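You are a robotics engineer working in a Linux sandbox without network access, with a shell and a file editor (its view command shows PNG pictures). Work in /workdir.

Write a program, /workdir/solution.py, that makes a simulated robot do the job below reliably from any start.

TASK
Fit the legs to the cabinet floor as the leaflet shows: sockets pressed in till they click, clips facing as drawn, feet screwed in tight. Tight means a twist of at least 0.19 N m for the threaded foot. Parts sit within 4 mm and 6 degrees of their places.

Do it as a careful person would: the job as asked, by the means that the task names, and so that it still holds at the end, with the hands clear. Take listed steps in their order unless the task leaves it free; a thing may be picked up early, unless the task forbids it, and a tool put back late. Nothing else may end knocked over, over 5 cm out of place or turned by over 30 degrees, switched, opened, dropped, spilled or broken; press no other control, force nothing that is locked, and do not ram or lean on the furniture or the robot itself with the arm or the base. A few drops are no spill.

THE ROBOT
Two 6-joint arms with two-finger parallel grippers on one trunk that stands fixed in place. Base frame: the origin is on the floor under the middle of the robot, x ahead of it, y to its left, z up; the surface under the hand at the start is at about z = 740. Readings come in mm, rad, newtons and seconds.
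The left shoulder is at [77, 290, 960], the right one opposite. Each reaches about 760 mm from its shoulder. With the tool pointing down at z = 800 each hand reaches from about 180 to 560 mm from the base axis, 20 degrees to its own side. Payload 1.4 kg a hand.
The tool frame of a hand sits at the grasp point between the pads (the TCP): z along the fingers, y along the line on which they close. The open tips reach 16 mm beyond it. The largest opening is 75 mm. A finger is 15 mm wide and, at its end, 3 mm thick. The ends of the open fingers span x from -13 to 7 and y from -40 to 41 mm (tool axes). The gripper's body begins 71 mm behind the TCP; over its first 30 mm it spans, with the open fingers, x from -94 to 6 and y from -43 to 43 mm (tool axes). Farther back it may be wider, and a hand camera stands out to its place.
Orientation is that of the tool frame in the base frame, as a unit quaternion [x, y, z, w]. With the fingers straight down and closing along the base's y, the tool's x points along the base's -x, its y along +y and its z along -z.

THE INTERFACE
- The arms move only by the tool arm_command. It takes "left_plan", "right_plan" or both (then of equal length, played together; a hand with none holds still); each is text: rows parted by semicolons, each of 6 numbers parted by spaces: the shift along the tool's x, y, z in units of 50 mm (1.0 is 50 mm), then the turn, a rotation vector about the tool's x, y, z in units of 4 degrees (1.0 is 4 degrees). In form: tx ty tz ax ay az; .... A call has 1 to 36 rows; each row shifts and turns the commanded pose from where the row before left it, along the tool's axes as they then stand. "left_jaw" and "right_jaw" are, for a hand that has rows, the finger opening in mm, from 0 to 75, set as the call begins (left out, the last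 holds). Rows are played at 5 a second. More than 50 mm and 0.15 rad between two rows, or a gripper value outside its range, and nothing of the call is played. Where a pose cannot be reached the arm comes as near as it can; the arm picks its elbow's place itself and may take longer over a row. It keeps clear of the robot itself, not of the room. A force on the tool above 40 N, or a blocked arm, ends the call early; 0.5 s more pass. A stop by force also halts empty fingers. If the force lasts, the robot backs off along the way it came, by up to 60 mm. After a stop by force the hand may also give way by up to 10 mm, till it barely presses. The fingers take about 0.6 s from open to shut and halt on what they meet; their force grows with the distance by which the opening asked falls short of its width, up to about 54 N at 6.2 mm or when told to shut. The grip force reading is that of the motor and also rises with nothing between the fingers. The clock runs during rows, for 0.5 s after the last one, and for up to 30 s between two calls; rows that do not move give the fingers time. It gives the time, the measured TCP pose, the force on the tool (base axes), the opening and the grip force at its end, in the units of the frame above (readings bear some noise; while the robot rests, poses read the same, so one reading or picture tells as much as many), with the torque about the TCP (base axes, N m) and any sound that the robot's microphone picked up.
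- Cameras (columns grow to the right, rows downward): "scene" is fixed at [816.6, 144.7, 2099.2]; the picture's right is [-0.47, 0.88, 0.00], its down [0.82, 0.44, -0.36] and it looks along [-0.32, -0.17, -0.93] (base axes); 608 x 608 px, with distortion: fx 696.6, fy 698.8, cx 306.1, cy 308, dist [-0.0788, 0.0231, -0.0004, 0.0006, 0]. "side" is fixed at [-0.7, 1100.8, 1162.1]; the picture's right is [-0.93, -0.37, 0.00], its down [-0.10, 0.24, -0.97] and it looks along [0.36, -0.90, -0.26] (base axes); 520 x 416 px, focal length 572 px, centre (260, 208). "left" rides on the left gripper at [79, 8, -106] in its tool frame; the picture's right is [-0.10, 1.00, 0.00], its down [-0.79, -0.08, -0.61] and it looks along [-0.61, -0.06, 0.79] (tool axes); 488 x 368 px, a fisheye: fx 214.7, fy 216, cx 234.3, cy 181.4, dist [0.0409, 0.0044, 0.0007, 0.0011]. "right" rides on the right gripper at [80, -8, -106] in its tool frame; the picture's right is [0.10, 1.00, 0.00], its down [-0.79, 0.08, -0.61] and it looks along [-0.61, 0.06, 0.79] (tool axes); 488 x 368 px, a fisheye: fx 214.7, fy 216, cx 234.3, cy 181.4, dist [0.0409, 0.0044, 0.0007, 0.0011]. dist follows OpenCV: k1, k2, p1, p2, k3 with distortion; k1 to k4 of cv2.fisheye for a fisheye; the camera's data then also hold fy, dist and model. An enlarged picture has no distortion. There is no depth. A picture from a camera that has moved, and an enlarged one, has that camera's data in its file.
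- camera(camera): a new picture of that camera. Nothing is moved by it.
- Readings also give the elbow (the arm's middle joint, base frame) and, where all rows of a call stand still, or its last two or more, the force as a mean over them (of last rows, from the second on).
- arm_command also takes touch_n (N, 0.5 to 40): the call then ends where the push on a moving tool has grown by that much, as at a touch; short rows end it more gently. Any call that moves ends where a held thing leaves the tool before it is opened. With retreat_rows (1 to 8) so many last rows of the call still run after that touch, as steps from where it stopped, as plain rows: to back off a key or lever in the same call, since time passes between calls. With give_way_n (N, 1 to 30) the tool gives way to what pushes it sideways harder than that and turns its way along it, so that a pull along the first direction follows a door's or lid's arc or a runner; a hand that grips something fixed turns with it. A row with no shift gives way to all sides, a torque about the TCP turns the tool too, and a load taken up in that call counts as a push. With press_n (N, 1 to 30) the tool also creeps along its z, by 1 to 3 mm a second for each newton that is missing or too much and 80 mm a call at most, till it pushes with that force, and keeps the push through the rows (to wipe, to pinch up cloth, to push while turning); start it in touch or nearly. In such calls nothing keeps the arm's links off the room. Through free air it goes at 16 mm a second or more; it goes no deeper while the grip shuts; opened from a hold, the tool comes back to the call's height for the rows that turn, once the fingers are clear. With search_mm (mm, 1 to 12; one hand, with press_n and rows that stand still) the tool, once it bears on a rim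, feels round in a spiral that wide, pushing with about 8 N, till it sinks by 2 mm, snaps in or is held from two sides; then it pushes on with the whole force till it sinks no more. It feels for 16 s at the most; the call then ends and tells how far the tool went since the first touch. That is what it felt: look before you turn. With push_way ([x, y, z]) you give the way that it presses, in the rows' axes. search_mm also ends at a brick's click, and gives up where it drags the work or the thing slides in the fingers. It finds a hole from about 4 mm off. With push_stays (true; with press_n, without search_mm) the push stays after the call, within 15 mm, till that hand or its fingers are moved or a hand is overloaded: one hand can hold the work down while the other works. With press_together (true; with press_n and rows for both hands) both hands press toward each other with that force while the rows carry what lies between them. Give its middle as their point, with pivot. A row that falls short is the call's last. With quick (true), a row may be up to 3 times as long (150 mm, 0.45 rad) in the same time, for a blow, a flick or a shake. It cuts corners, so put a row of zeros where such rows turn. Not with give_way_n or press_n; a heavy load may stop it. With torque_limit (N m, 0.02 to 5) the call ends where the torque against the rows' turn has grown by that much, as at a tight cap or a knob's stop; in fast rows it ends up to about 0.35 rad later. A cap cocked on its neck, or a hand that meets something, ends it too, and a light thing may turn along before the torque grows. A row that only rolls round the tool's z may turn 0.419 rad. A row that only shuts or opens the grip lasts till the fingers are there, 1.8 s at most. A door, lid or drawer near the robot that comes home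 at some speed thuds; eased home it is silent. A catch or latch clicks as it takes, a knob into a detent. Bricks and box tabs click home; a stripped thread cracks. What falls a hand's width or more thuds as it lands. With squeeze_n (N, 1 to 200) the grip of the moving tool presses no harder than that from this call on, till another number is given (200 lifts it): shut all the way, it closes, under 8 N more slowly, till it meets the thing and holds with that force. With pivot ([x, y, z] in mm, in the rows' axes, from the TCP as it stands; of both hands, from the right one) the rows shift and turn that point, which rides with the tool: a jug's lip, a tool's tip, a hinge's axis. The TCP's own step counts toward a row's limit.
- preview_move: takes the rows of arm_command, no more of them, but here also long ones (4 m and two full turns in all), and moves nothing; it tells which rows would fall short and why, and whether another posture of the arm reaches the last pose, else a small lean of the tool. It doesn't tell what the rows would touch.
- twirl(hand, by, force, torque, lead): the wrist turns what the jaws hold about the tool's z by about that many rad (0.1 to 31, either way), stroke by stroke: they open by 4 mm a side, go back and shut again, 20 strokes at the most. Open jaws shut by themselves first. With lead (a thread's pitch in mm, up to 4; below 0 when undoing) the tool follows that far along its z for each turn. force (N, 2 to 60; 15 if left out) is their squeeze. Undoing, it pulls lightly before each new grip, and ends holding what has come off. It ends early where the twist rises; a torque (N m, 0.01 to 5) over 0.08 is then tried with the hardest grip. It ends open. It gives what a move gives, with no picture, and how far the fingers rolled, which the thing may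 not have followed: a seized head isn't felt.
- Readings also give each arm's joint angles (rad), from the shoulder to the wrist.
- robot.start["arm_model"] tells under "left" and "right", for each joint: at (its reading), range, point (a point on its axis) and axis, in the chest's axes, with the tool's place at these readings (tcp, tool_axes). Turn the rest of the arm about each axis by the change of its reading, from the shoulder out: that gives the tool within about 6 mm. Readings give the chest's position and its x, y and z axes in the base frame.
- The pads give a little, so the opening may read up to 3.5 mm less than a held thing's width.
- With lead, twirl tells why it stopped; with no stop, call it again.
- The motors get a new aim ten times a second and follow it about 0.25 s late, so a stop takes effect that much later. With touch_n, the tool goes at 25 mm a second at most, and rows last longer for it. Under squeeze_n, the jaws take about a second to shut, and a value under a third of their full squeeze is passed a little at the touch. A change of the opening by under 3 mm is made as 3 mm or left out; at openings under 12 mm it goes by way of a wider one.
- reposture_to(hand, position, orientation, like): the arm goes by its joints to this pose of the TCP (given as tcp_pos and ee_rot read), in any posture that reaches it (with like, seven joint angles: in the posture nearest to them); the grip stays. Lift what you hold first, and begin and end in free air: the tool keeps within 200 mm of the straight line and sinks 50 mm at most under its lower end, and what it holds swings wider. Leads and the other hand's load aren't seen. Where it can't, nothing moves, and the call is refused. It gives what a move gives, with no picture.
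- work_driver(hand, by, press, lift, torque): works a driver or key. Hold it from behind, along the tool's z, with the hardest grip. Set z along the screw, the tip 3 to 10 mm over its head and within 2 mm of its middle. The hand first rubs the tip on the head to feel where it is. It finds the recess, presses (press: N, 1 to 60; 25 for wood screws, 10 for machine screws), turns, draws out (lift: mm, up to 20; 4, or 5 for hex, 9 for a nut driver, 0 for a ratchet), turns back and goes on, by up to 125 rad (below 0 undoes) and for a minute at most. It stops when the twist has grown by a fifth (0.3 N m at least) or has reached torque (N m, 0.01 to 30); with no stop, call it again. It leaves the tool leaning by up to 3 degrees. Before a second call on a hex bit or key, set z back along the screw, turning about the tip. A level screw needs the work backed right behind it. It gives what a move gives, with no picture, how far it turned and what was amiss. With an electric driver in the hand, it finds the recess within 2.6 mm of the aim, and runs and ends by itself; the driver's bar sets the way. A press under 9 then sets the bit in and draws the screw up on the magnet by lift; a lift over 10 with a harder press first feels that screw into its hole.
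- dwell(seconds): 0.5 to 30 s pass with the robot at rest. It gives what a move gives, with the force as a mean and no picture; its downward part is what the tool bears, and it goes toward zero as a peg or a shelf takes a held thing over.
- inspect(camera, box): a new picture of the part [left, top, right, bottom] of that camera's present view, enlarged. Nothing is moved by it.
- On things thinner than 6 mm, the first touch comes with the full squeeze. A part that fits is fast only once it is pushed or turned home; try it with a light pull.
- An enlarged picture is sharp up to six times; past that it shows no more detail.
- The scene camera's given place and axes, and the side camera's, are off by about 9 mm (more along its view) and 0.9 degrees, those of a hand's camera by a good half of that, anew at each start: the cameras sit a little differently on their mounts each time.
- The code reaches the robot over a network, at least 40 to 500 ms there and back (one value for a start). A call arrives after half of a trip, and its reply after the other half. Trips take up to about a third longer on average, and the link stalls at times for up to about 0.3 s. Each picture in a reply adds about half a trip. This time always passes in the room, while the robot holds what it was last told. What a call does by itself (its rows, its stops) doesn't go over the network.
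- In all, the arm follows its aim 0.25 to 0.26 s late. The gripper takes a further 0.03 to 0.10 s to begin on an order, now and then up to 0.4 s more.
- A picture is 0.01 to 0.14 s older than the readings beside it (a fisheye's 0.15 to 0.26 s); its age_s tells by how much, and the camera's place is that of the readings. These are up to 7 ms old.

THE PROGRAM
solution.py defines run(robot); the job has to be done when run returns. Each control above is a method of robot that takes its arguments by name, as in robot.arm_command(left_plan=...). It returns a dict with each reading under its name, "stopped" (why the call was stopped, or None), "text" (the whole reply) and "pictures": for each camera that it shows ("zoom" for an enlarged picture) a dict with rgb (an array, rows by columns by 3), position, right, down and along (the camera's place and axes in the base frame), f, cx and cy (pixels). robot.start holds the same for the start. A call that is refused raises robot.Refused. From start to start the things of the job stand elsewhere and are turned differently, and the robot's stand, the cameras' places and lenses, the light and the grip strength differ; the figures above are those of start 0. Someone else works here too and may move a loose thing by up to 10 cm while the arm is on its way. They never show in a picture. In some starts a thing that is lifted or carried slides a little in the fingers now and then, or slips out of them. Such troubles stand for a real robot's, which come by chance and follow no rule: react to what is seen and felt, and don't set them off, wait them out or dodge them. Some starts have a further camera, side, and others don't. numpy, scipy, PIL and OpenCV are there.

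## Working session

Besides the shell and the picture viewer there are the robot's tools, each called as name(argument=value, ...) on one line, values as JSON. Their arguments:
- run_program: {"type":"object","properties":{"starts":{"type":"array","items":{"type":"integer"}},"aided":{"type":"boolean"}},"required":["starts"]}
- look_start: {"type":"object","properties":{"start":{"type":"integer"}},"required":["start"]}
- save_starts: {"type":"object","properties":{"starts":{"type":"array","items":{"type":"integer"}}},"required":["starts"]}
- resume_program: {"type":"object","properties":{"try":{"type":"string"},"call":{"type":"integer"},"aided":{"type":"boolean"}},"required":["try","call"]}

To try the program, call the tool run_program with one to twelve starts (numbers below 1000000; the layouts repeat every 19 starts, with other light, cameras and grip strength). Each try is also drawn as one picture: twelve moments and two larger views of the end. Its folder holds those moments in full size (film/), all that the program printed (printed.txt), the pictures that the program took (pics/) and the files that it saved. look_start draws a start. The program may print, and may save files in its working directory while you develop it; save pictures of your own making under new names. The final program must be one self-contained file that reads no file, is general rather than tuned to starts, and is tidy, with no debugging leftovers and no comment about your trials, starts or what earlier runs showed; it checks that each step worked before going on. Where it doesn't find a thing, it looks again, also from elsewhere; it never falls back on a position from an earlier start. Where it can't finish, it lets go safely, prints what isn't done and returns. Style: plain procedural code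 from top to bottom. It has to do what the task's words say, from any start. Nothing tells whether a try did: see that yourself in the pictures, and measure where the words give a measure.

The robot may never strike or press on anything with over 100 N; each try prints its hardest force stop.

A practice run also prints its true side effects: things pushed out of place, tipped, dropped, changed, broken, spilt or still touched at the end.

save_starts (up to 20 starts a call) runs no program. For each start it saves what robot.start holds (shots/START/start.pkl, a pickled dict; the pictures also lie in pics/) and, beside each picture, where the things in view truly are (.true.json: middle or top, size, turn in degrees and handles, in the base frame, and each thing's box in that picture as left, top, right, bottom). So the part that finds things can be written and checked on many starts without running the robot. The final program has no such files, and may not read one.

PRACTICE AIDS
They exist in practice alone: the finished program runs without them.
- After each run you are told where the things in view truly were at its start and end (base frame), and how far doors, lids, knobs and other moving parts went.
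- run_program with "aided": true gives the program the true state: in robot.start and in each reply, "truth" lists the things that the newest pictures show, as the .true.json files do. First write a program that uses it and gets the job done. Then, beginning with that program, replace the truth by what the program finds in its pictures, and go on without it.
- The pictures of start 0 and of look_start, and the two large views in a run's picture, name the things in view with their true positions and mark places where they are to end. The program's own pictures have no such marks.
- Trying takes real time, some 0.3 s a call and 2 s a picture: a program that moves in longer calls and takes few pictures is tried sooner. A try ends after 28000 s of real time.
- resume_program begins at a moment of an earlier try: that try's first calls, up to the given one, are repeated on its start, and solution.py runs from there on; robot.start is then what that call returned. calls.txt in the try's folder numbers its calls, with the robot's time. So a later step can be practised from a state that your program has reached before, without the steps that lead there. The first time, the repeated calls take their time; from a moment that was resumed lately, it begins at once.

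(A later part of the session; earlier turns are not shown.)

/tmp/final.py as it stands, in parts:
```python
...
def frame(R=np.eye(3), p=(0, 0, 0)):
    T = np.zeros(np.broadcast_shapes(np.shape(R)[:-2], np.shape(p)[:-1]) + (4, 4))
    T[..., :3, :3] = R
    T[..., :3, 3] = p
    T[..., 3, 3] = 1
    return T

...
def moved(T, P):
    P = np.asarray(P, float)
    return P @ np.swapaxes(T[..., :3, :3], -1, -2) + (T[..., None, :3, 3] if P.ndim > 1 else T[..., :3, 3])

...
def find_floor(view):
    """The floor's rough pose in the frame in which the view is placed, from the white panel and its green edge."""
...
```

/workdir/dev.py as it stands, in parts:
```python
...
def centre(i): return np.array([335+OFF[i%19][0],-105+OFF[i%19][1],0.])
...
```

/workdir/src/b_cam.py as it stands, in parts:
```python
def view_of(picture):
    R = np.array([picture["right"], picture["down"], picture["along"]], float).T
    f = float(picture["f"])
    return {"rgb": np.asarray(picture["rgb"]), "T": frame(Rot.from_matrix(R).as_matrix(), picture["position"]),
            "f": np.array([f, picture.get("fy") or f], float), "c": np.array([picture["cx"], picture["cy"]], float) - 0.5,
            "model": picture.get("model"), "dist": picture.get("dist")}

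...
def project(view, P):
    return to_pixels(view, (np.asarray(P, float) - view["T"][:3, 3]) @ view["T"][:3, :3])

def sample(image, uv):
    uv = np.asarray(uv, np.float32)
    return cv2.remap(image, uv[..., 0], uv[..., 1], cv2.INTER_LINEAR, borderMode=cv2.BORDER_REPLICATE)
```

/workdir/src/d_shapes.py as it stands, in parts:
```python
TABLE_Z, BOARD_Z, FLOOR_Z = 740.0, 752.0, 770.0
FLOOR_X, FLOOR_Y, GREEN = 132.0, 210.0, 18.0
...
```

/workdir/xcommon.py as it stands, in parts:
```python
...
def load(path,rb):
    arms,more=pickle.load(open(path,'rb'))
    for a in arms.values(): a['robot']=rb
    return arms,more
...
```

run_program(starts=[229,231,232,235,238,240,241,244,245,246], aided=false)

```text
start 229: the program ran to its end; ended at 2546 s after 1246 calls; force stops 0; side effects: none; picture: runs/060_start229/film.png
truly, at the start (base frame, mm): leg tube middle [396.0, 309.0, 804.0], turned 136.0 degrees; leg tube middle [378.0, -367.0, 804.0], turned -90.0 degrees; leg tube middle [461.0, 200.0, 804.0], turned -45.0 degrees; leg tube middle [444.0, -367.0, 804.0], turned -90.0 degrees; kickboard clip middle [275.0, 237.0, 759.0], turned 97.0 degrees; kickboard clip middle [202.0, -465.0, 759.0], turned -92.0 degrees; kickboard clip middle [485.0, 324.0, 757.0], turned 93.0 degrees; kickboard clip middle [285.0, -466.0, 759.0], turned -84.0 degrees; leg socket middle [215.0, 167.0, 772.0], turned -90.0 degrees; threaded foot middle [372.0, 240.0, 774.0], turned -90.0 degrees; leg socket middle [215.0, -377.0, 772.0], turned -90.0 degrees; threaded foot middle [372.0, -450.0, 774.0], turned -90.0 degrees; leg socket middle [300.0, 167.0, 772.0], turned -90.0 degrees; threaded foot middle [289.0, 322.0, 774.0], turned -51.0 degrees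; leg socket middle [300.0, -377.0, 772.0], turned -90.0 degrees; threaded foot middle [455.0, -450.0, 774.0], turned -90.0 degrees
truly, at the end (base frame, mm): leg tube middle [422.0, 55.0, 826.0], turned 50.0 degrees; leg tube middle [423.0, -265.0, 826.0], turned -99.0 degrees; leg tube middle [252.0, 55.0, 827.0], turned -67.0 degrees; leg tube middle [253.0, -265.0, 826.0], turned -105.0 degrees; kickboard clip middle [422.0, 67.0, 807.0], turned -180.0 degrees; kickboard clip middle [251.0, 69.0, 807.0], turned -178.0 degrees; kickboard clip middle [241.0, -265.0, 807.0], turned -90.0 degrees; kickboard clip middle [240.0, 55.0, 821.0], turned -91.0 degrees; leg socket middle [252.0, 55.0, 780.0], turned -139.0 degrees; threaded foot middle [422.0, 55.0, 871.0], turned -146.0 degrees; leg socket middle [422.0, -265.0, 779.0], turned -66.0 degrees; threaded foot middle [423.0, -265.0, 871.0], turned -91.0 degrees; leg socket middle [422.0, 55.0, 779.0], turned -114.0 degrees; threaded foot middle [252.0, 55.0, 871.0], turned -93.0 degrees; leg socket middle [252.0, -265.0, 779.0], turned 29.0 degrees; threaded foot middle [253.0, -265.0, 871.0], turned -100.0 degrees
Setback: a clip is no longer where it was
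Done.

start 231: the program ran to its end; ended at 2741 s after 1316 calls; force stops 0; side effects: none; picture: runs/060_start231/film.png
truly, at the start (base frame, mm): leg tube middle [378.0, 157.0, 804.0], turned -90.0 degrees; leg tube middle [378.0, -367.0, 804.0], turned -90.0 degrees; leg tube middle [374.0, 319.0, 804.0], turned 1.0 degrees; leg tube middle [444.0, -367.0, 804.0], turned -90.0 degrees; kickboard clip middle [202.0, 256.0, 759.0], turned -96.0 degrees; kickboard clip middle [202.0, -465.0, 759.0], turned -92.0 degrees; kickboard clip middle [315.0, 315.0, 759.0], turned 96.0 degrees; kickboard clip middle [285.0, -466.0, 759.0], turned -84.0 degrees; leg socket middle [215.0, 167.0, 772.0], turned -90.0 degrees; threaded foot middle [372.0, 240.0, 774.0], turned -90.0 degrees; leg socket middle [205.0, -385.0, 772.0], turned 148.0 degrees; threaded foot middle [372.0, -450.0, 774.0], turned -90.0 degrees; leg socket middle [300.0, 167.0, 772.0], turned -90.0 degrees; threaded foot middle [566.0, 292.0, 762.0], turned -145.0 degrees; leg socket middle [300.0, -377.0, 772.0], turned -90.0 degrees; threaded foot middle [455.0, -450.0, 774.0], turned -90.0 degrees
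truly, at the end (base frame, mm): leg tube middle [251.0, 55.0, 826.0], turned -125.0 degrees; leg tube middle [421.0, -264.0, 826.0], turned -90.0 degrees; leg tube middle [420.0, 55.0, 826.0], turned 46.0 degrees; leg tube middle [251.0, -265.0, 826.0], turned -94.0 degrees; kickboard clip middle [250.0, 68.0, 807.0], turned -178.0 degrees; kickboard clip middle [239.0, -265.0, 807.0], turned -92.0 degrees; kickboard clip middle [420.0, 67.0, 807.0], turned 180.0 degrees; kickboard clip middle [239.0, 55.0, 821.0], turned -87.0 degrees; leg socket middle [420.0, 55.0, 779.0], turned -162.0 degrees; threaded foot middle [420.0, 55.0, 871.0], turned -10.0 degrees; leg socket middle [250.0, -265.0, 779.0], turned -175.0 degrees; threaded foot middle [421.0, -264.0, 871.0], turned -66.0 degrees; leg socket middle [250.0, 55.0, 779.0], turned -42.0 degrees; threaded foot middle [251.0, -265.0, 871.0], turned 141.0 degrees; leg socket middle [420.0, -265.0, 779.0], turned -12.0 degrees; threaded foot middle [251.0, 55.0, 871.0], turned -29.0 degrees
Setback: a move was stopped
Done.

start 232: the program ran to its end; ended at 2675 s after 1334 calls; force stops 0; side effects: none; picture: runs/060_start232/film.png
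truly, at the start (base frame, mm): leg tube middle [262.0, 380.0, 804.0], turned -79.0 degrees; leg tube middle [428.0, -217.0, 804.0], turned -90.0 degrees; leg tube middle [491.0, 353.0, 804.0], turned 104.0 degrees; leg tube middle [494.0, -217.0, 804.0], turned -90.0 degrees; kickboard clip middle [429.0, 469.0, 759.0], turned 176.0 degrees; kickboard clip middle [252.0, -315.0, 759.0], turned -92.0 degrees; kickboard clip middle [338.0, 428.0, 759.0], turned 160.0 degrees; kickboard clip middle [335.0, -316.0, 759.0], turned -84.0 degrees; leg socket middle [265.0, 317.0, 772.0], turned -90.0 degrees; threaded foot middle [422.0, 390.0, 774.0], turned -90.0 degrees; leg socket middle [265.0, -227.0, 772.0], turned -90.0 degrees; threaded foot middle [422.0, -300.0, 774.0], turned -90.0 degrees; leg socket middle [350.0, 317.0, 772.0], turned -90.0 degrees; threaded foot middle [552.0, 444.0, 760.0], turned -69.0 degrees; leg socket middle [350.0, -227.0, 772.0], turned -90.0 degrees; threaded foot middle [505.0, -300.0, 774.0], turned -90.0 degrees
truly, at the end (base frame, mm): leg tube middle [473.0, 205.0, 826.0], turned -140.0 degrees; leg tube middle [473.0, -114.0, 826.0], turned -99.0 degrees; leg tube middle [303.0, 206.0, 826.0], turned 67.0 degrees; leg tube middle [304.0, -114.0, 826.0], turned -86.0 degrees; kickboard clip middle [304.0, 219.0, 807.0], turned 179.0 degrees; kickboard clip middle [292.0, -113.0, 807.0], turned -93.0 degrees; kickboard clip middle [472.0, 217.0, 807.0], turned -178.0 degrees; kickboard clip middle [291.0, 205.0, 821.0], turned -89.0 degrees; leg socket middle [303.0, 206.0, 779.0], turned -68.0 degrees; threaded foot middle [473.0, 205.0, 871.0], turned -132.0 degrees; leg socket middle [473.0, -114.0, 779.0], turned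 -6.0 degrees; threaded foot middle [473.0, -114.0, 871.0], turned -85.0 degrees; leg socket middle [473.0, 206.0, 779.0], turned -102.0 degrees; threaded foot middle [304.0, -114.0, 871.0], turned -5.0 degrees; leg socket middle [303.0, -114.0, 779.0], turned -152.0 degrees; threaded foot middle [303.0, 206.0, 871.0], turned -38.0 degrees
Setback: a foot isn't seen where it was
Done.

start 235: the program ran to its end; ended at 3130 s after 1506 calls; force stops 0; side effects: none; picture: runs/060_start235/film.png
truly, at the start (base frame, mm): leg tube middle [477.0, 371.0, 804.0], turned 103.0 degrees; leg tube middle [528.0, -317.0, 804.0], turned -90.0 degrees; leg tube middle [594.0, 207.0, 804.0], turned -90.0 degrees; leg tube middle [594.0, -317.0, 804.0], turned -90.0 degrees; kickboard clip middle [376.0, 283.0, 759.0], turned -76.0 degrees; kickboard clip middle [344.0, -404.0, 759.0], turned 143.0 degrees; kickboard clip middle [550.0, 373.0, 759.0], turned 78.0 degrees; kickboard clip middle [435.0, -416.0, 759.0], turned -84.0 degrees; leg socket middle [377.0, 207.0, 772.0], turned 100.0 degrees; threaded foot middle [404.0, 369.0, 774.0], turned 158.0 degrees; leg socket middle [365.0, -327.0, 772.0], turned -90.0 degrees; threaded foot middle [522.0, -400.0, 774.0], turned -90.0 degrees; leg socket middle [450.0, 217.0, 772.0], turned -90.0 degrees; threaded foot middle [728.0, 370.0, 762.0], turned -125.0 degrees; leg socket middle [450.0, -315.0, 772.0], turned -21.0 degrees; threaded foot middle [605.0, -400.0, 774.0], turned -90.0 degrees
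truly, at the end (base frame, mm): leg tube middle [571.0, 105.0, 826.0], turned -104.0 degrees; leg tube middle [573.0, -214.0, 826.0], turned 0.0 degrees; leg tube middle [402.0, 105.0, 826.0], turned -148.0 degrees; leg tube middle [403.0, -215.0, 826.0], turned -97.0 degrees; kickboard clip middle [571.0, 117.0, 807.0], turned -178.0 degrees; kickboard clip middle [402.0, 118.0, 807.0], turned 178.0 degrees; kickboard clip middle [391.0, -215.0, 807.0], turned -88.0 degrees; kickboard clip middle [390.0, 106.0, 821.0], turned -94.0 degrees; leg socket middle [571.0, 106.0, 779.0], turned 29.0 degrees; threaded foot middle [571.0, 105.0, 871.0], turned -32.0 degrees; leg socket middle [572.0, -214.0, 779.0], turned -67.0 degrees; threaded foot middle [573.0, -214.0, 871.0], turned 18.0 degrees; leg socket middle [401.0, 105.0, 779.0], turned -114.0 degrees; threaded foot middle [403.0, -215.0, 871.0], turned -150.0 degrees; leg socket middle [402.0, -215.0, 779.0], turned 78.0 degrees; threaded foot middle [402.0, 105.0, 871.0], turned -48.0 degrees
Setback: a part slipped out of the fingers
Setback: a foot isn't seen where it was
Done.

start 238: the program ran to its end; ended at 3138 s after 1477 calls; force stops 0; side effects: none; picture: runs/060_start238/film.png
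truly, at the start (base frame, mm): leg tube middle [363.0, 322.0, 804.0], turned 105.0 degrees; leg tube middle [428.0, -367.0, 804.0], turned -90.0 degrees; leg tube middle [427.0, 158.0, 804.0], turned 155.0 degrees; leg tube middle [494.0, -367.0, 804.0], turned -90.0 degrees; kickboard clip middle [426.0, 309.0, 759.0], turned 73.0 degrees; kickboard clip middle [252.0, -465.0, 759.0], turned -92.0 degrees; kickboard clip middle [335.0, 255.0, 759.0], turned -88.0 degrees; kickboard clip middle [335.0, -466.0, 759.0], turned -84.0 degrees; leg socket middle [265.0, 167.0, 772.0], turned -90.0 degrees; threaded foot middle [422.0, 240.0, 774.0], turned -90.0 degrees; leg socket middle [265.0, -377.0, 772.0], turned -90.0 degrees; threaded foot middle [422.0, -450.0, 774.0], turned -90.0 degrees; leg socket middle [350.0, 167.0, 772.0], turned -90.0 degrees; threaded foot middle [622.0, 286.0, 762.0], turned -1.0 degrees; leg socket middle [350.0, -377.0, 772.0], turned -90.0 degrees; threaded foot middle [505.0, -450.0, 774.0], turned -90.0 degrees
truly, at the end (base frame, mm): leg tube middle [471.0, 53.0, 826.0], turned 121.0 degrees; leg tube middle [470.0, -266.0, 826.0], turned -97.0 degrees; leg tube middle [302.0, 55.0, 826.0], turned 143.0 degrees; leg tube middle [300.0, -265.0, 826.0], turned -85.0 degrees; kickboard clip middle [471.0, 65.0, 807.0], turned -178.0 degrees; kickboard clip middle [288.0, -264.0, 807.0], turned -93.0 degrees; kickboard clip middle [303.0, 68.0, 807.0], turned 176.0 degrees; kickboard clip middle [290.0, 56.0, 821.0], turned -94.0 degrees; leg socket middle [472.0, 54.0, 779.0], turned 173.0 degrees; threaded foot middle [471.0, 53.0, 871.0], turned -73.0 degrees; leg socket middle [470.0, -266.0, 779.0], turned -57.0 degrees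; threaded foot middle [470.0, -266.0, 871.0], turned -76.0 degrees; leg socket middle [302.0, 55.0, 779.0], turned -39.0 degrees; threaded foot middle [300.0, -265.0, 871.0], turned -28.0 degrees; leg socket middle [300.0, -265.0, 779.0], turned 4.0 degrees; threaded foot middle [302.0, 55.0, 871.0], turned -12.0 degrees
Setback: a clip is no longer where it was
Setback: a foot isn't seen where it was
Setback: a foot isn't seen where it was
Done.

start 240: the program ran to its end; ended at 3066 s after 1435 calls; force stops 0; side effects: none; picture: runs/060_start240/film.png
truly, at the start (base frame, mm): leg tube middle [364.0, 353.0, 804.0], turned 29.0 degrees; leg tube middle [528.0, -317.0, 804.0], turned -90.0 degrees; leg tube middle [594.0, 207.0, 804.0], turned -90.0 degrees; leg tube middle [594.0, -317.0, 804.0], turned -90.0 degrees; kickboard clip middle [504.0, 363.0, 759.0], turned -93.0 degrees; kickboard clip middle [352.0, -415.0, 759.0], turned -92.0 degrees; kickboard clip middle [435.0, 304.0, 759.0], turned -88.0 degrees; kickboard clip middle [435.0, -416.0, 759.0], turned -84.0 degrees; leg socket middle [351.0, 211.0, 772.0], turned 81.0 degrees; threaded foot middle [522.0, 290.0, 774.0], turned -90.0 degrees; leg socket middle [365.0, -327.0, 772.0], turned -90.0 degrees; threaded foot middle [522.0, -400.0, 774.0], turned -90.0 degrees; leg socket middle [450.0, 217.0, 772.0], turned -90.0 degrees; threaded foot middle [651.0, 303.0, 760.0], turned 53.0 degrees; leg socket middle [450.0, -327.0, 772.0], turned -90.0 degrees; threaded foot middle [605.0, -400.0, 774.0], turned -90.0 degrees
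truly, at the end (base frame, mm): leg tube middle [571.0, 103.0, 826.0], turned -142.0 degrees; leg tube middle [571.0, -216.0, 826.0], turned -6.0 degrees; leg tube middle [402.0, 104.0, 826.0], turned -71.0 degrees; leg tube middle [402.0, -216.0, 826.0], turned -98.0 degrees; kickboard clip middle [401.0, 117.0, 807.0], turned -178.0 degrees; kickboard clip middle [390.0, 104.0, 821.0], turned -92.0 degrees; kickboard clip middle [572.0, 115.0, 807.0], turned 177.0 degrees; kickboard clip middle [389.0, -215.0, 807.0], turned -93.0 degrees; leg socket middle [401.0, 104.0, 779.0], turned 58.0 degrees; threaded foot middle [571.0, 103.0, 871.0], turned 109.0 degrees; leg socket middle [571.0, -216.0, 779.0], turned 30.0 degrees; threaded foot middle [571.0, -216.0, 871.0], turned 9.0 degrees; leg socket middle [571.0, 104.0, 779.0], turned -102.0 degrees; threaded foot middle [402.0, -216.0, 871.0], turned 52.0 degrees; leg socket middle [401.0, -216.0, 779.0], turned -79.0 degrees; threaded foot middle [402.0, 104.0, 871.0], turned 19.0 degrees
Setback: a socket is no longer where it was
Setback: a clip isn't seen on its leg
Done.

start 241: the program ran to its end; ended at 14 s after 12 calls; force stops 0; side effects: none; picture: runs/060_start241/film.png
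truly, at the start (base frame, mm): leg tube middle [528.0, 157.0, 804.0], turned -90.0 degrees; leg tube middle [537.0, -416.0, 804.0], turned -24.0 degrees; leg tube middle [594.0, 157.0, 804.0], turned -90.0 degrees; leg tube middle [594.0, -367.0, 804.0], turned -90.0 degrees; kickboard clip middle [355.0, 272.0, 759.0], turned 99.0 degrees; kickboard clip middle [352.0, -465.0, 759.0], turned -92.0 degrees; kickboard clip middle [426.0, 310.0, 759.0], turned -141.0 degrees; kickboard clip middle [435.0, -466.0, 759.0], turned -84.0 degrees; leg socket middle [354.0, 180.0, 772.0], turned -1.0 degrees; threaded foot middle [590.0, 312.0, 774.0], turned 173.0 degrees; leg socket middle [365.0, -377.0, 772.0], turned -90.0 degrees; threaded foot middle [524.0, -483.0, 774.0], turned 1.0 degrees; leg socket middle [454.0, 185.0, 772.0], turned -171.0 degrees; threaded foot middle [605.0, 240.0, 774.0], turned -90.0 degrees; leg socket middle [450.0, -377.0, 772.0], turned -90.0 degrees; threaded foot middle [605.0, -450.0, 774.0], turned -90.0 degrees
truly, at the end (base frame, mm): leg tube middle [528.0, 157.0, 804.0], turned -90.0 degrees; leg tube middle [537.0, -416.0, 804.0], turned -24.0 degrees; leg tube middle [594.0, 157.0, 804.0], turned -90.0 degrees; leg tube middle [594.0, -367.0, 804.0], turned -90.0 degrees; kickboard clip middle [355.0, 272.0, 759.0], turned 99.0 degrees; kickboard clip middle [352.0, -465.0, 759.0], turned -92.0 degrees; kickboard clip middle [426.0, 310.0, 759.0], turned -141.0 degrees; kickboard clip middle [435.0, -466.0, 759.0], turned -84.0 degrees; leg socket middle [354.0, 180.0, 772.0], turned -1.0 degrees; threaded foot middle [590.0, 312.0, 774.0], turned 173.0 degrees; leg socket middle [365.0, -377.0, 772.0], turned -90.0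 degrees; threaded foot middle [524.0, -483.0, 774.0], turned 1.0 degrees; leg socket middle [454.0, 185.0, 772.0], turned -171.0 degrees; threaded foot middle [605.0, 240.0, 774.0], turned -90.0 degrees; leg socket middle [450.0, -377.0, 772.0], turned -90.0 degrees; threaded foot middle [605.0, -450.0, 774.0], turned -90.0 degrees
Setback: the floor isn't found
Setback: the floor isn't found
Setback: the floor isn't found
Setback: the floor isn't found
Setback: the floor isn't found
Setback: the floor isn't found
Setback: the floor isn't found
Setback: the floor isn't found
Not done: fitting a socket to the far left leg, fitting a socket to the far right leg, fitting a socket to the near left leg, fitting a socket to the near right leg, fitting a tube to the far left leg, fitting a tube to the far right leg, fitting a tube to the near left leg, fitting a tube to the near right leg, fitting a clip to the far left leg, fitting a clip to the near left leg, fitting a clip to the near left leg, fitting a clip to the near right leg, fitting a foot to the far left leg, fitting a foot to the far right leg, fitting a foot to the near left leg, fitting a foot to the near right leg.

start 244: the program ran to its end; ended at 2884 s after 1403 calls; force stops 0; side effects: none; picture: runs/060_start244/film.png
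truly, at the start (base frame, mm): leg tube middle [528.0, 307.0, 804.0], turned -90.0 degrees; leg tube middle [528.0, -217.0, 804.0], turned -90.0 degrees; leg tube middle [594.0, 307.0, 804.0], turned -90.0 degrees; leg tube middle [594.0, -217.0, 804.0], turned -90.0 degrees; kickboard clip middle [359.0, 456.0, 759.0], turned -173.0 degrees; kickboard clip middle [352.0, -315.0, 759.0], turned -92.0 degrees; kickboard clip middle [597.0, 468.0, 759.0], turned -116.0 degrees; kickboard clip middle [435.0, -316.0, 759.0], turned -84.0 degrees; leg socket middle [370.0, 331.0, 772.0], turned -131.0 degrees; threaded foot middle [475.0, 417.0, 774.0], turned -175.0 degrees; leg socket middle [365.0, -227.0, 772.0], turned -90.0 degrees; threaded foot middle [522.0, -300.0, 774.0], turned -90.0 degrees; leg socket middle [450.0, 317.0, 772.0], turned -90.0 degrees; threaded foot middle [605.0, 390.0, 774.0], turned -90.0 degrees; leg socket middle [450.0, -227.0, 772.0], turned -90.0 degrees; threaded foot middle [605.0, -300.0, 774.0], turned -90.0 degrees
truly, at the end (base frame, mm): leg tube middle [572.0, 204.0, 826.0], turned 94.0 degrees; leg tube middle [572.0, -115.0, 826.0], turned -78.0 degrees; leg tube middle [402.0, 204.0, 826.0], turned -87.0 degrees; leg tube middle [402.0, -116.0, 826.0], turned -86.0 degrees; kickboard clip middle [572.0, 216.0, 807.0], turned 178.0 degrees; kickboard clip middle [390.0, -115.0, 807.0], turned -90.0 degrees; kickboard clip middle [401.0, 218.0, 807.0], turned -177.0 degrees; kickboard clip middle [390.0, 205.0, 821.0], turned -92.0 degrees; leg socket middle [572.0, 205.0, 780.0], turned 97.0 degrees; threaded foot middle [572.0, 204.0, 871.0], turned 12.0 degrees; leg socket middle [572.0, -115.0, 779.0], turned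 -81.0 degrees; threaded foot middle [572.0, -115.0, 871.0], turned -62.0 degrees; leg socket middle [402.0, 205.0, 779.0], turned 174.0 degrees; threaded foot middle [402.0, 204.0, 871.0], turned -95.0 degrees; leg socket middle [402.0, -115.0, 779.0], turned -163.0 degrees; threaded foot middle [402.0, -116.0, 871.0], turned -77.0 degrees
Done.

start 245: the program ran to its end; ended at 2746 s after 1319 calls; force stops 0; side effects: none; picture: runs/060_start245/film.png
truly, at the start (base frame, mm): leg tube middle [428.0, 207.0, 804.0], turned -90.0 degrees; leg tube middle [428.0, -317.0, 804.0], turned -90.0 degrees; leg tube middle [602.0, 356.0, 756.0], turned 91.0 degrees; leg tube middle [524.0, -339.0, 804.0], turned -169.0 degrees; kickboard clip middle [251.0, 323.0, 759.0], turned 147.0 degrees; kickboard clip middle [252.0, -415.0, 759.0], turned -92.0 degrees; kickboard clip middle [335.0, 321.0, 759.0], turned 143.0 degrees; kickboard clip middle [335.0, -416.0, 759.0], turned -84.0 degrees; leg socket middle [265.0, 217.0, 772.0], turned -90.0 degrees; threaded foot middle [466.0, 366.0, 774.0], turned -162.0 degrees; leg socket middle [243.0, -319.0, 772.0], turned -93.0 degrees; threaded foot middle [422.0, -432.0, 774.0], turned 114.0 degrees; leg socket middle [350.0, 217.0, 772.0], turned -90.0 degrees; threaded foot middle [505.0, 290.0, 774.0], turned -90.0 degrees; leg socket middle [350.0, -327.0, 772.0], turned -90.0 degrees; threaded foot middle [505.0, -400.0, 774.0], turned -90.0 degrees
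truly, at the end (base frame, mm): leg tube middle [470.0, 104.0, 826.0], turned 174.0 degrees; leg tube middle [469.0, -216.0, 826.0], turned -98.0 degrees; leg tube middle [300.0, -215.0, 826.0], turned 129.0 degrees; leg tube middle [301.0, 105.0, 826.0], turned -130.0 degrees; kickboard clip middle [300.0, 117.0, 807.0], turned -178.0 degrees; kickboard clip middle [288.0, -215.0, 807.0], turned -86.0 degrees; kickboard clip middle [470.0, 116.0, 807.0], turned -179.0 degrees; kickboard clip middle [289.0, 104.0, 821.0], turned -87.0 degrees; leg socket middle [470.0, 104.0, 779.0], turned -18.0 degrees; threaded foot middle [470.0, 104.0, 871.0], turned 148.0 degrees; leg socket middle [469.0, -216.0, 779.0], turned -70.0 degrees; threaded foot middle [469.0, -216.0, 871.0], turned 176.0 degrees; leg socket middle [300.0, 105.0, 779.0], turned -146.0 degrees; threaded foot middle [301.0, 105.0, 871.0], turned -138.0 degrees; leg socket middle [299.0, -215.0, 779.0], turned 18.0 degrees; threaded foot middle [300.0, -215.0, 871.0], turned -86.0 degrees
Setback: a socket is no longer where it was
Setback: a tube isn't seen where it was
Done.

start 246: the program ran to its end; ended at 2636 s after 1244 calls; force stops 0; side effects: none; picture: runs/060_start246/film.png
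truly, at the start (base frame, mm): leg tube middle [377.0, 402.0, 804.0], turned -174.0 degrees; leg tube middle [378.0, -267.0, 804.0], turned -90.0 degrees; leg tube middle [444.0, 257.0, 804.0], turned -90.0 degrees; leg tube middle [444.0, -267.0, 804.0], turned -90.0 degrees; kickboard clip middle [202.0, 356.0, 759.0], turned -96.0 degrees; kickboard clip middle [202.0, -365.0, 759.0], turned -92.0 degrees; kickboard clip middle [300.0, 416.0, 759.0], turned 11.0 degrees; kickboard clip middle [275.0, -361.0, 759.0], turned 118.0 degrees; leg socket middle [215.0, 267.0, 772.0], turned -90.0 degrees; threaded foot middle [280.0, 349.0, 774.0], turned 90.0 degrees; leg socket middle [208.0, -284.0, 772.0], turned -170.0 degrees; threaded foot middle [375.0, -382.0, 774.0], turned -6.0 degrees; leg socket middle [330.0, 252.0, 773.0], turned 178.0 degrees; threaded foot middle [447.0, 392.0, 774.0], turned -111.0 degrees; leg socket middle [300.0, -277.0, 772.0], turned -90.0 degrees; threaded foot middle [455.0, -350.0, 774.0], turned -90.0 degrees
truly, at the end (base frame, mm): leg tube middle [420.0, 154.0, 826.0], turned 124.0 degrees; leg tube middle [420.0, -165.0, 826.0], turned -99.0 degrees; leg tube middle [251.0, 155.0, 826.0], turned -111.0 degrees; leg tube middle [250.0, -165.0, 826.0], turned -79.0 degrees; kickboard clip middle [251.0, 168.0, 807.0], turned 179.0 degrees; kickboard clip middle [238.0, -164.0, 807.0], turned -94.0 degrees; kickboard clip middle [420.0, 166.0, 807.0], turned -179.0 degrees; kickboard clip middle [239.0, 156.0, 821.0], turned -91.0 degrees; leg socket middle [250.0, 155.0, 779.0], turned -153.0 degrees; threaded foot middle [420.0, 154.0, 871.0], turned 29.0 degrees; leg socket middle [250.0, -165.0, 779.0], turned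 -100.0 degrees; threaded foot middle [420.0, -165.0, 871.0], turned 55.0 degrees; leg socket middle [420.0, 155.0, 779.0], turned 150.0 degrees; threaded foot middle [251.0, 155.0, 871.0], turned 158.0 degrees; leg socket middle [420.0, -165.0, 779.0], turned -164.0 degrees; threaded foot middle [250.0, -165.0, 871.0], turned -67.0 degrees
Setback: there is no clear way for the arm
Setback: there is no clear way for the arm
Done.
```

```bash
cd /workdir && ls runs/060_start241 runs/060_start241/pics && cat src/e_locate.py && cat src/c_fit.py && sed -n 60,110p src/d_shapes.py
```

```text
runs/060_start241:
calls.txt
film
film.png
pics
printed.txt
solution.py

runs/060_start241/pics:
000_left.json
000_left.png
000_right.json
000_right.png
000_scene.json
000_scene.png
000_side.json
000_side.png
006_scene.json
006_scene.png
007_scene.json
007_scene.png
008_scene.json
008_scene.png
009_scene.json
009_scene.png
010_scene.json
010_scene.png
011_scene.json
011_scene.png
012_scene.json
012_scene.png
013_scene.json
013_scene.png

def find_floor(view):
    """The floor's rough pose in the frame in which the view is placed, from the white panel and its green edge."""
    step = 4.0
    x, y = np.meshgrid(np.arange(-300, 900, step), np.arange(-650, 650, step), indexing="ij")
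    rgb = np.log(sample(view["rgb"], project(view, np.dstack([x, y, np.full(x.shape, FLOOR_Z)]))).astype(np.float32) + 40)
    white, green = rgb[..., 2], np.clip(rgb[..., 1] - rgb[..., 0], -0.1, 0.3)
    u, v = np.meshgrid(*[step * np.arange(-70, 71)] * 2, indexing="ij")
    best = (-np.inf,)
    for yaw in np.radians(np.arange(-30, 31, 1.5)):
        a, b = np.abs(u * np.cos(yaw) + v * np.sin(yaw)), v * np.cos(yaw) - u * np.sin(yaw)
        out = np.maximum(a - FLOOR_X, np.maximum(b - FLOOR_Y + GREEN, -b - FLOOR_Y))
        inside, outside = (out < 0) & (out > -16), (out > 0) & (out < 16)
        stripe = (a < FLOOR_X) & (b > FLOOR_Y - GREEN) & (b < FLOOR_Y)
        merit = (cv2.filter2D(white, -1, inside / inside.sum() - outside / outside.sum())
                 + cv2.filter2D(green, -1, stripe / stripe.sum() - inside / inside.sum()))
        i = merit.argmax()
        best = max(best, (merit.flat[i], yaw, x.flat[i], y.flat[i]))
    return frame(turn(best[1] * UP), [best[2], best[3], 0])

def locate(view, holes, doubt, sweep=0.0, about=np.eye(4)):
    """Corrects a camera's pose by the floor's and the board's edges in its picture.

    The doubt is that of a nudge of the frame `about` that rides with the camera; sweep is a turn to search over.
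    Gives the edge points matched, those in sight and the nudge's information matrix.
    """
    pivot = view["T"] @ about
    edges = bench_edges(view["T"][:3, 3], holes)
    place = lambda x: pivot @ np.linalg.inv(pivot @ nudge(x))
    starts = [np.zeros(6)]
    P, way, layer = (e[::2] for e in edges)
    n = edge_pixels(view, P, way)[1]
    step = 4 / view["f"][0]
    across = np.arange(-sweep, sweep + 1e-6, step)
    turns = np.array([(a, b, c) for a in across for b in across for c in np.linspace(-0.6, 0.6, 5) * sweep])
    for shift in itertools.product((-1.2, 0, 1.2), repeat=2) if sweep else ():
        T = frame(p=[*np.multiply(shift, doubt[:2]), 0]) @ view["T"]
        uv = to_pixels(view, moved(np.linalg.inv(T), P) @ turn(turns))
        drop = (sample(layers(view), uv - 4 * n) - sample(layers(view), uv + 4 * n))[:, np.arange(len(P)), layer]
        merit = np.sum(np.clip(drop, -0.3, 0.3) * in_sight(view, uv), 1)
        for _ in range(2):
            best = turns[merit.argmax()]
            starts.append(gap(pivot, T @ frame(turn(best)) @ about))
            merit[np.linalg.norm(turns - best, axis=1) < 2.5 * step] = -1e9
    ways = [(14, 10, 8, 6, 4, 3, 2, 2)] if sweep else [(9, 6, 4, 3, 2, 2), (4, 3, 2, 2)]
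    x, matched, seen, H = max((fit_edges([view], lambda eye: edges, place, doubt, reaches, x) for x in starts for reaches in ways),
                              key=lambda fit: fit[1])
    fit_edges([view], lambda eye: edges, place, doubt, (2,), x)  #DEV
    view["T"] = pivot @ nudge(x) @ np.linalg.inv(about)
    return matched, seen, H - np.diag(1 / np.asarray(doubt) ** 2)

BLUE, GREY, ORANGE, DARK = range(4)

def layers(view):
    """Images in which the floor, the board, a clip and a black part stand above what lies round them."""
    if "layers" not in view:
        v = np.log(cv2.GaussianBlur(view["rgb"].astype(np.float32), (0, 0), 0.6) + 60)
        view["layers"] = np.dstack([v[..., 2], v[..., 1], v[..., 0] - 0.7 * v[..., 1] - 0.3 * v[..., 2], 1.2 * v[..., 2] - 2.2 * v[..., 0]])
    return view["layers"]

def in_sight(view, uv, margin=3):
    h, w = view["rgb"].shape[:2]
    ok = (uv[..., 0] > margin) & (uv[..., 0] < w - 1 - margin) & (uv[..., 1] > margin) & (uv[..., 1] < h - 1 - margin)
    if view["model"] == "fisheye":
        ok &= np.linalg.norm((uv - view["c"]) / view["f"], axis=-1) < 1.13
    if "hidden" in view:
        ij = np.clip(np.round(uv), 0, [w - 1, h - 1]).astype(int)
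        ok &= view["hidden"][ij[..., 1], ij[..., 0]] == 0
    return ok

def hull_order(V, eye):
    """Indices of a convex piece's corners that form its outline as seen from eye."""
    d = V - eye
    z = unit(unit(d).mean(0))
    x = unit(np.cross(z, np.eye(3)[np.abs(z).argmin()]))
    flat = np.stack([d @ x, d @ np.cross(z, x)], 1) / np.maximum(d @ z, 1e-3)[:, None]
    return cv2.convexHull((1000 * flat).astype(np.float32), returnPoints=False)[:, 0]

def sight_planes(V, eye):
    """Outline corners of a convex piece, and the outward normals of the planes from eye through its outline."""
    ring = V[hull_order(V, eye)]
    n = unit(np.cross(ring - eye, np.roll(ring, -1, 0) - eye))
    return ring, n * -np.sign(n @ (V.mean(0) - eye))[:, None]

def outline(pieces, eye, layer, step=1.5):
    """Edge points of the silhouette of several convex pieces: places, outward ways, layers."""
    cones = [sight_planes(V, eye) for V in pieces]
    points, ways = [], []
    for i, (ring, n) in enumerate(cones):
        side = np.roll(ring, -1, 0) - ring
        seen = np.linalg.norm(np.cross(side, unit(ring - eye)), axis=1) + 1e-9
        ends = np.cumsum(seen)
        at = np.arange(step / 2, ends[-1], step)
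        k = np.searchsorted(ends, at)
        P = ring[k] + side[k] * (1 - (ends[k] - at) / seen[k])[:, None]
        free = np.ones(len(P), bool)
        for j, (_, m) in enumerate(cones):
            if j != i:
                free &= ((P + 0.6 * n[k] - eye) @ m.T).max(1) > 0
        points.append(P[free])
        ways.append(n[k][free])
    P = np.vstack(points)
    return P, np.vstack(ways), np.full(len(P), layer)

def paint(view, pieces, T=np.eye(4), grow=0):
    """Mask of the pixels that convex pieces cover."""
    mask = np.zeros(view["rgb"].shape[:2], np.uint8)
    for V in pieces:
        V = moved(T, V)
        if view["model"] != "fisheye" and ((V - view["T"][:3, 3]) @ view["T"][:3, 2]).max() < 5:
            continue
        ring = V[hull_order(V, view["T"][:3, 3])]
        t = np.arange(12 if len(ring) < 12 else 3)[None, :, None] / (12 if len(ring) < 12 else 3)
        P = ring[:, None] + t * (np.roll(ring, -1, 0) - ring)[:, None]
        uv = np.clip(project(view, P.reshape(-1, 3)), -8000, 8000)
        cv2.fillPoly(mask, [np.round(8 * uv).astype(np.int32)], 1, shift=3)
    return cv2.dilate(mask, cv2.getStructuringElement(cv2.MORPH_ELLIPSE, (2 * grow + 1,) * 2)) if grow else mask

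def edge_pixels(view, P, way):
    """Pixels of edge points, the edges' normals in the picture, and pixels along these per mm of the points."""
    uv = project(view, P)
    G = np.stack([project(view, P + e) - uv for e in 0.01 * np.eye(3)], 2) / 0.01
    t = np.einsum("nij,nj->ni", G, np.cross(way, P - view["T"][:3, 3]))
    n = unit(np.stack([t[:, 1], -t[:, 0]], 1))
    n *= np.sign(np.einsum("ni,nij,nj->n", n, G, way))[:, None]
    return uv, n, np.einsum("ni,nij->nj", n, G)

def find_drops(image, layer, uv, n, reach, least):
    """Along each normal, the offset and height of the best step down within reach."""
    steps = np.arange(-reach - 1.5, reach + 1.51, 0.5)
    t = np.stack([n[:, 1], -n[:, 0]], 1)
    at = uv[:, None] + steps[None, :, None] * n[:, None]
    rows = np.arange(len(uv))
    line = sum(sample(image, at + k * t[:, None])[rows, :, layer] for k in (-1, 0, 1)) / 3
    drop = line[:, :-4] - line[:, 4:]
    a, b, c = drop[:, :-2], drop[:, 1:-1], drop[:, 2:]
    merit = np.where((b >= a) & (b > c) & (b > least), np.abs(b) ** 0.7, 0) / (1 + (steps[3:-3] / reach) ** 2)
    i = merit.argmax(1)
    sign = np.where(layer == DARK, -1, 1)[:, None]
    near = sign * np.exp(2 * sign * line[rows[:, None], i[:, None] + np.arange(7)])
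    slope = np.maximum(near[:, :-1] - near[:, 1:], 0) ** 2 + 1e-12
    offset = steps[i + 3] + slope @ np.linspace(-1.25, 1.25, 6) / slope.sum(1)
    return offset, np.where(merit[rows, i] > 0, b[rows, i], 0)

def fit_edges(views, edges_of, place, doubt, reaches, x=None, blur=0.0):
    """Fits the pose place(x) of a shape to the pictures, with x drawn toward 0 by its doubt.

    edges_of(eye) gives the shape's edges in its own frame; reaches are the search widths in pixels of each round;
    blur is how many pixels the whole outline may seem swollen or shrunk.
    Gives x, the number of edge points matched, the number in sight, and the information matrix of x.
    """
    doubt = np.asarray(doubt, float)
    x = np.append(np.zeros(len(doubt)) if x is None else x, 0.0)
    prior = np.diag(np.append(1 / doubt ** 2, 1))
    for reach in reaches:
        T = place(x[:-1])
        slopes = [(place(x[:-1] + e) - T) / e.sum() for e in np.diag(1e-3 * doubt)]
        found = []
        for view in views:
            P, way, layer = edges_of(moved(np.linalg.inv(T), view["T"][:3, 3]))
            uv, n, G = edge_pixels(view, moved(T, P), way @ T[:3, :3].T)
            ok = in_sight(view, uv)
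            if ok.any():
                uv = uv + blur * x[-1] * n
                offset, height = find_drops(layers(view), layer[ok], uv[ok], n[ok], reach, 0.06)
                J = np.stack([np.sum(G[ok] * moved(S, P[ok]), 1) for S in slopes], 1)
                found.append(np.column_stack([offset, height, J, np.full(len(J), blur)]))
                view["fit"] = (uv[ok], n[ok], offset, height)  #DEV
        if not found:
            return x[:-1], 0, 0, prior[:-1, :-1]
        found = np.vstack(found)
        offset, height, J = found[:, 0], found[:, 1], found[:, 2:]
        scale = max(0.45 * reach, 0.9)
        d = np.zeros(len(x))
        for s in (2 * scale, 1.4 * scale, scale, scale):
            w = np.minimum(height / 0.2, 1) * np.maximum(0, 1 - ((offset - J @ d) / s) ** 2) ** 2 / scale ** 2
            H = J.T @ (J * w[:, None]) + prior
            d = np.linalg.solve(H, J.T @ (w * offset) - prior @ x)
        x = x + d
    DEV["swell"] = blur * x[-1]  #DEV
    return x[:-1], int(np.sum((height > 0) & (np.abs(offset - J @ d) < scale))), len(offset), H[:-1, :-1]
    return [hole for hole in HOLES if not any(p.get("hole") == hole for p in parts)]

def hulls(parts):
    return [moved(p["T"], np.vstack(SHAPES[p["kind"]])) for p in parts]

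def faces(V):
    """The planes that bound a convex piece, as rows of an outward normal and an offset."""
    return np.unique(np.round(ConvexHull(V).equations, 5), axis=0)

FACES = {kind: [faces(V) for V in pieces] for kind, pieces in SHAPES.items()}

def outside_by(kind, P):
    """About how far points in a part's frame lie outside it; below 0 is inside."""
    return np.min([(P @ F[:, :3].T + F[:, 3]).max(-1) for F in FACES[kind]], 0)

def finger_pieces(opening):
    """Both fingers in the tool frame, from sections of (z, back x, front x, thickness)."""
    rings = [[(x, opening / 2 + y, z) for x in (back, front) for y in (0, thick)] for z, back, front, thick in FINGER]
    return [np.array(a + b) * [1, side, 1] for side in (-1, 1) for a, b in zip(rings, rings[1:])]

def jaw_pieces(opening):
    return finger_pieces(opening) + [block(-70, 12, side * opening / 2, side * (opening / 2 + 26), -68, -54) for side in (-1, 1)]

PALM = [block(-70, 11, -43, 43, -68, -58), block(-94, 6, -43, 43, -101, -68), drum(32, -200, -90, 12) - [44, 0, 0]]
CAMERA = [block(74, 100, -22, 22, -130, -102), block(0, 85, -12, 12, -122, -110)]

def bench_edges(eye, holes):
    """Edges of the floor and its board that eye can see, in the floor's frame: places, outward ways, layers."""
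    parts = []
    def line(a, b, z, way, layer, step, T=np.eye(4)):
        n = int(np.hypot(b[0] - a[0], b[1] - a[1]) / step)
        P = np.linspace([*a, z], [*b, z], n + 2)[1:-1]
        parts.append(np.column_stack([moved(T, P), np.tile([*T[:3, :2] @ way, layer], (n, 1))]))
    white = FLOOR_Y - GREEN
    for s in (-1, 1):
        line((s * FLOOR_X, -FLOOR_Y), (s * FLOOR_X, white), FLOOR_Z, (s, 0), BLUE, 5)
    line((-FLOOR_X, -FLOOR_Y), (FLOOR_X, -FLOOR_Y), FLOOR_Z, (0, -1), BLUE, 4)
    line((-FLOOR_X, white), (FLOOR_X, white), FLOOR_Z, (0, 1), BLUE, 4)
    x0, x1, y0, y1 = BOARD
    for a, b, way in (((x0, y0), (x0, y1), (-1, 0)), ((x1, y0), (x1, y1), (1, 0)),
                      ((x0, y0), (x1, y0), (0, -1)), ((x0, y1), (x1, y1), (0, 1))):
        line(a, b, BOARD_Z, way, GREY, 6, WORLD["bench"])
    for x, y in holes:
        way = drum(1, 0, 0, 24)[:24]
        parts.append(np.column_stack([HOLE_R * way + [x, y, FLOOR_Z], -way, np.full(24, BLUE)]))
    E = np.vstack(parts)
    through = E[:, :2] + (eye[:2] - E[:, :2]) * (FLOOR_Z + 2 - BOARD_Z) / (eye[2] - BOARD_Z)
    E = E[(E[:, 2] > BOARD_Z) | np.any(np.abs(through) > [FLOOR_X + 2, FLOOR_Y + 2], 1)]
    return E[:, :3], E[:, 3:6], E[:, 6].astype(int)
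```

View /workdir/runs/060_start241/film.png

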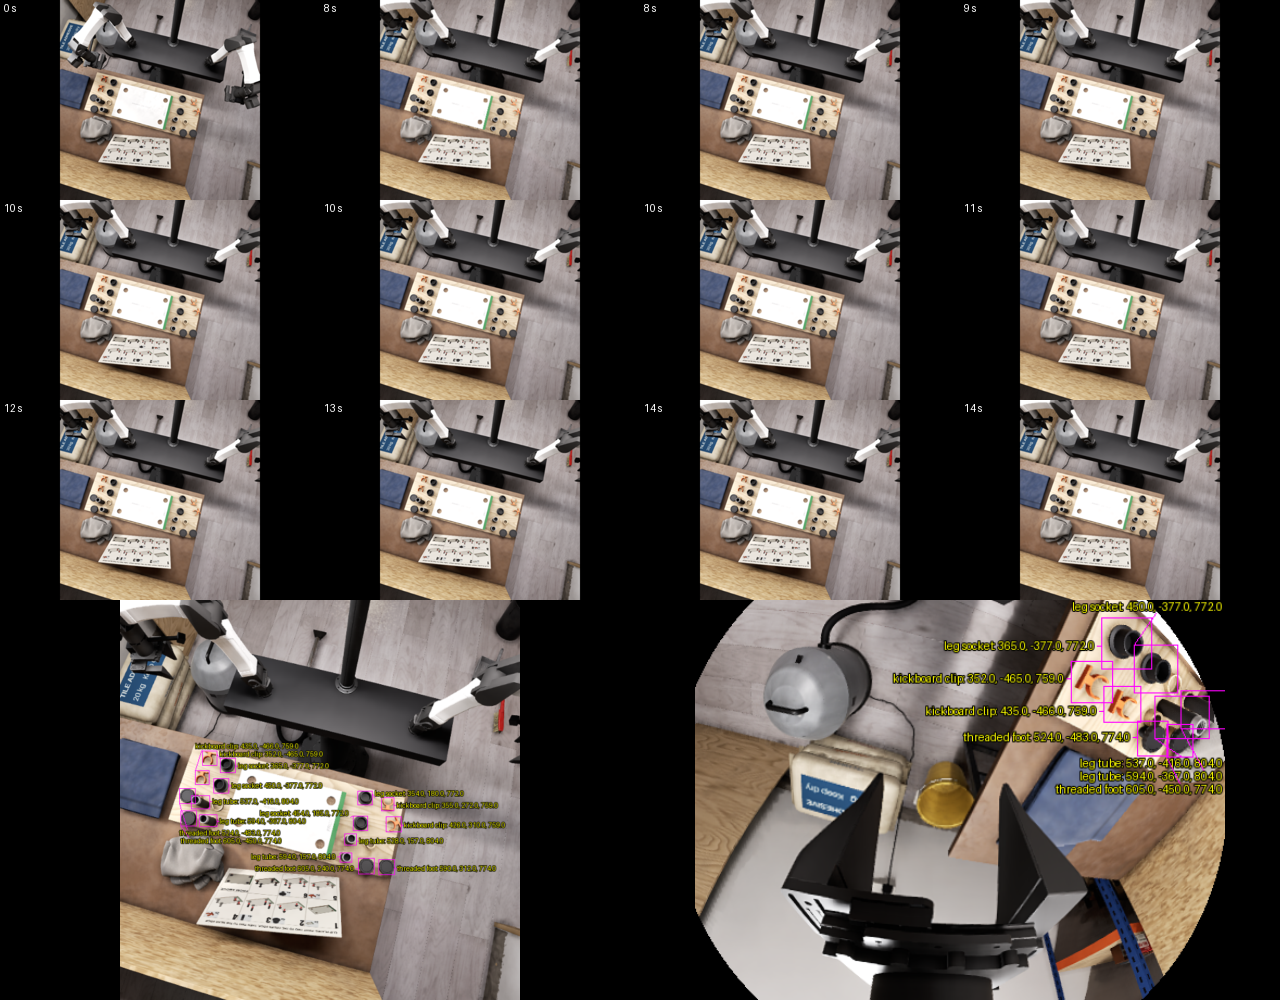

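```bash
cd /workdir && cat > an71.py <<'EOF'
exec(open('dev.py').read())
log=lambda *a:0
def pic(f):
    p=json.load(open(f));p['rgb']=cv2.imread(f[:-4]+'png')[...,::-1].copy();return p
if __name__=='__main__':
    v=view_of(pic('runs/060_start241/pics/006_scene.json'))
    T=find_floor(v);print(T[:3,3],np.degrees(np.arctan2(T[1,0],T[0,0])),centre(241))
    im=v['rgb'][...,::-1].copy()
    for M,c in((T,(0,0,255)),(frame(p=centre(241)),(255,0,0))):
        uv=project(v,moved(M,[[x*FLOOR_X,y*FLOOR_Y,FLOOR_Z] for x,y in((1,1),(1,-1),(-1,-1),(-1,1))]));cv2.polylines(im,[np.round(uv).astype(np.int32)],True,c)
    cv2.imwrite('v/m.png',cv2.resize(im[150:560,0:480],None,fx=2.2,fy=2.2,interpolation=cv2.INTER_CUBIC))
    for n,p in(('floor',(0,0)),('stripe',(0,FLOOR_Y-GREEN/2)),('wood',(0,FLOOR_Y+15)),('wood',(0,-FLOOR_Y-15))):
        print(n,sample(v['rgb'],project(v,np.array([[[*p,FLOOR_Z]]])+centre(241))))
EOF
python3 an71.py; sed -n 1,40p src/d_shapes.py; ls -d runs/*/pics | wc -l; ls shots | wc -l
```

```text
[-300.  202.    0.] 0.0 [ 485. -105.    0.]
floor [[[255 255 255]]]
stripe [[[205 184 151]]]
wood [[[212 191 156]]]
wood [[[255 255 245]]]

TABLE_Z, BOARD_Z, FLOOR_Z = 740.0, 752.0, 770.0
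FLOOR_X, FLOOR_Y, GREEN = 132.0, 210.0, 18.0
BOARD = (-175.0, 144.5, -440.0, 440.0)
HOLE_X, HOLE_Y, HOLE_R = 85.0, 160.0, 17.5
HOLES = [(HOLE_X, HOLE_Y), (HOLE_X, -HOLE_Y), (-HOLE_X, HOLE_Y), (-HOLE_X, -HOLE_Y)]

def drum(r, z0, z1, n=32, top=None):
    t = np.arange(n) * 2 * np.pi / n
    return np.array([(s * np.cos(a), s * np.sin(a), z) for z, s in ((z0, r), (z1, top or r)) for a in t])

def block(x0, x1, y0, y1, z0, z1):
    return np.array([(x, y, z) for x in (x0, x1) for y in (y0, y1) for z in (z0, z1)], float)

def bevelled(x0, x1, y0, y1, z0, z1):
    return np.vstack([block(x0 + a, x1 - a, y0 + b, y1 - b, z0 + c, z1 - c) for a, b, c in 0.8 - 0.8 * np.eye(3)])

def ring_piece(a0, a1):
    return np.array([(r * np.cos(a), r * np.sin(a), z) for a in np.radians([a0, a1]) for r in (16.7, 20.9) for z in (0.1, 13.9)])

# A part's frame lies at the middle of its underside, with z along its axis; a clip's plate faces its x.
SHAPES = {"socket": [drum(17, 0, 11), drum(28, 11, 14.5), drum(21.2, 14.5, 41, top=20.3)],
          "tube": [drum(16, 0, 105)],
          "foot": [np.vstack([drum(9, 0, 0)[:32], drum(11, 2, 33)]), drum(27.7, 33, 44)],
          "clip": [ring_piece(a, a + 17.5) for a in np.arange(14) * 17.5 - 122.5]
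                  + [bevelled(17.5, 33.5, -6.9, 6.9, 0, 14), bevelled(31.4, 36, -21.7, 21.7, 0, 14)]}
BAND_Z, BORE_R = 92.0, 12.1
HEIGHT = {kind: max(V[:, 2].max() for V in pieces) for kind, pieces in SHAPES.items()}
MIDDLE = {kind: np.array([8.0 * (kind == "clip"), 0, HEIGHT[kind] / 2]) for kind in SHAPES}
# The turns in degrees, about the part's x or y, in which it can rest on a level top.
RESTS = {"socket": [(0, 0), (0, 45), (0, 106), (0, 180)], "tube": [(0, 0), (0, 90)], "foot": [(0, 0), (0, 62), (0, 180)],
         "clip": [(0, 0), (0, 90), (90, 0), (0, -90)]}
FINGER = [(14, -5.7, 6.5, 2.4), (-16, -29, 10, 5.5), (-54, -50, 12, 25)]
SHELF = block(-80, 160, -430, 430, 750, 850)
# What stands round the floor: the leaflet, the rag, the cloth, the back wall and the board's holders.
FIXTURES = ([np.array([(x, y, z) for y in (-135, 305) for x, z in ((168, 740), (375, 1005), (440, 740))], float),
             block(165, 350, -430, -165, 740, 805), block(-200, 200, -760, -465, 740, 760), block(470, 500, -900, 460, 740, 1150)]
            + [drum(r, BOARD_Z, BOARD_Z + h, 12) + [x, side * y, 0] for side in (-1, 1)
               for x, y, r, h in ((43, 262, 22, 10), (109, 262, 22, 10), (37, 345, 18, 22), (120, 345, 18, 22))])

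125
38
```

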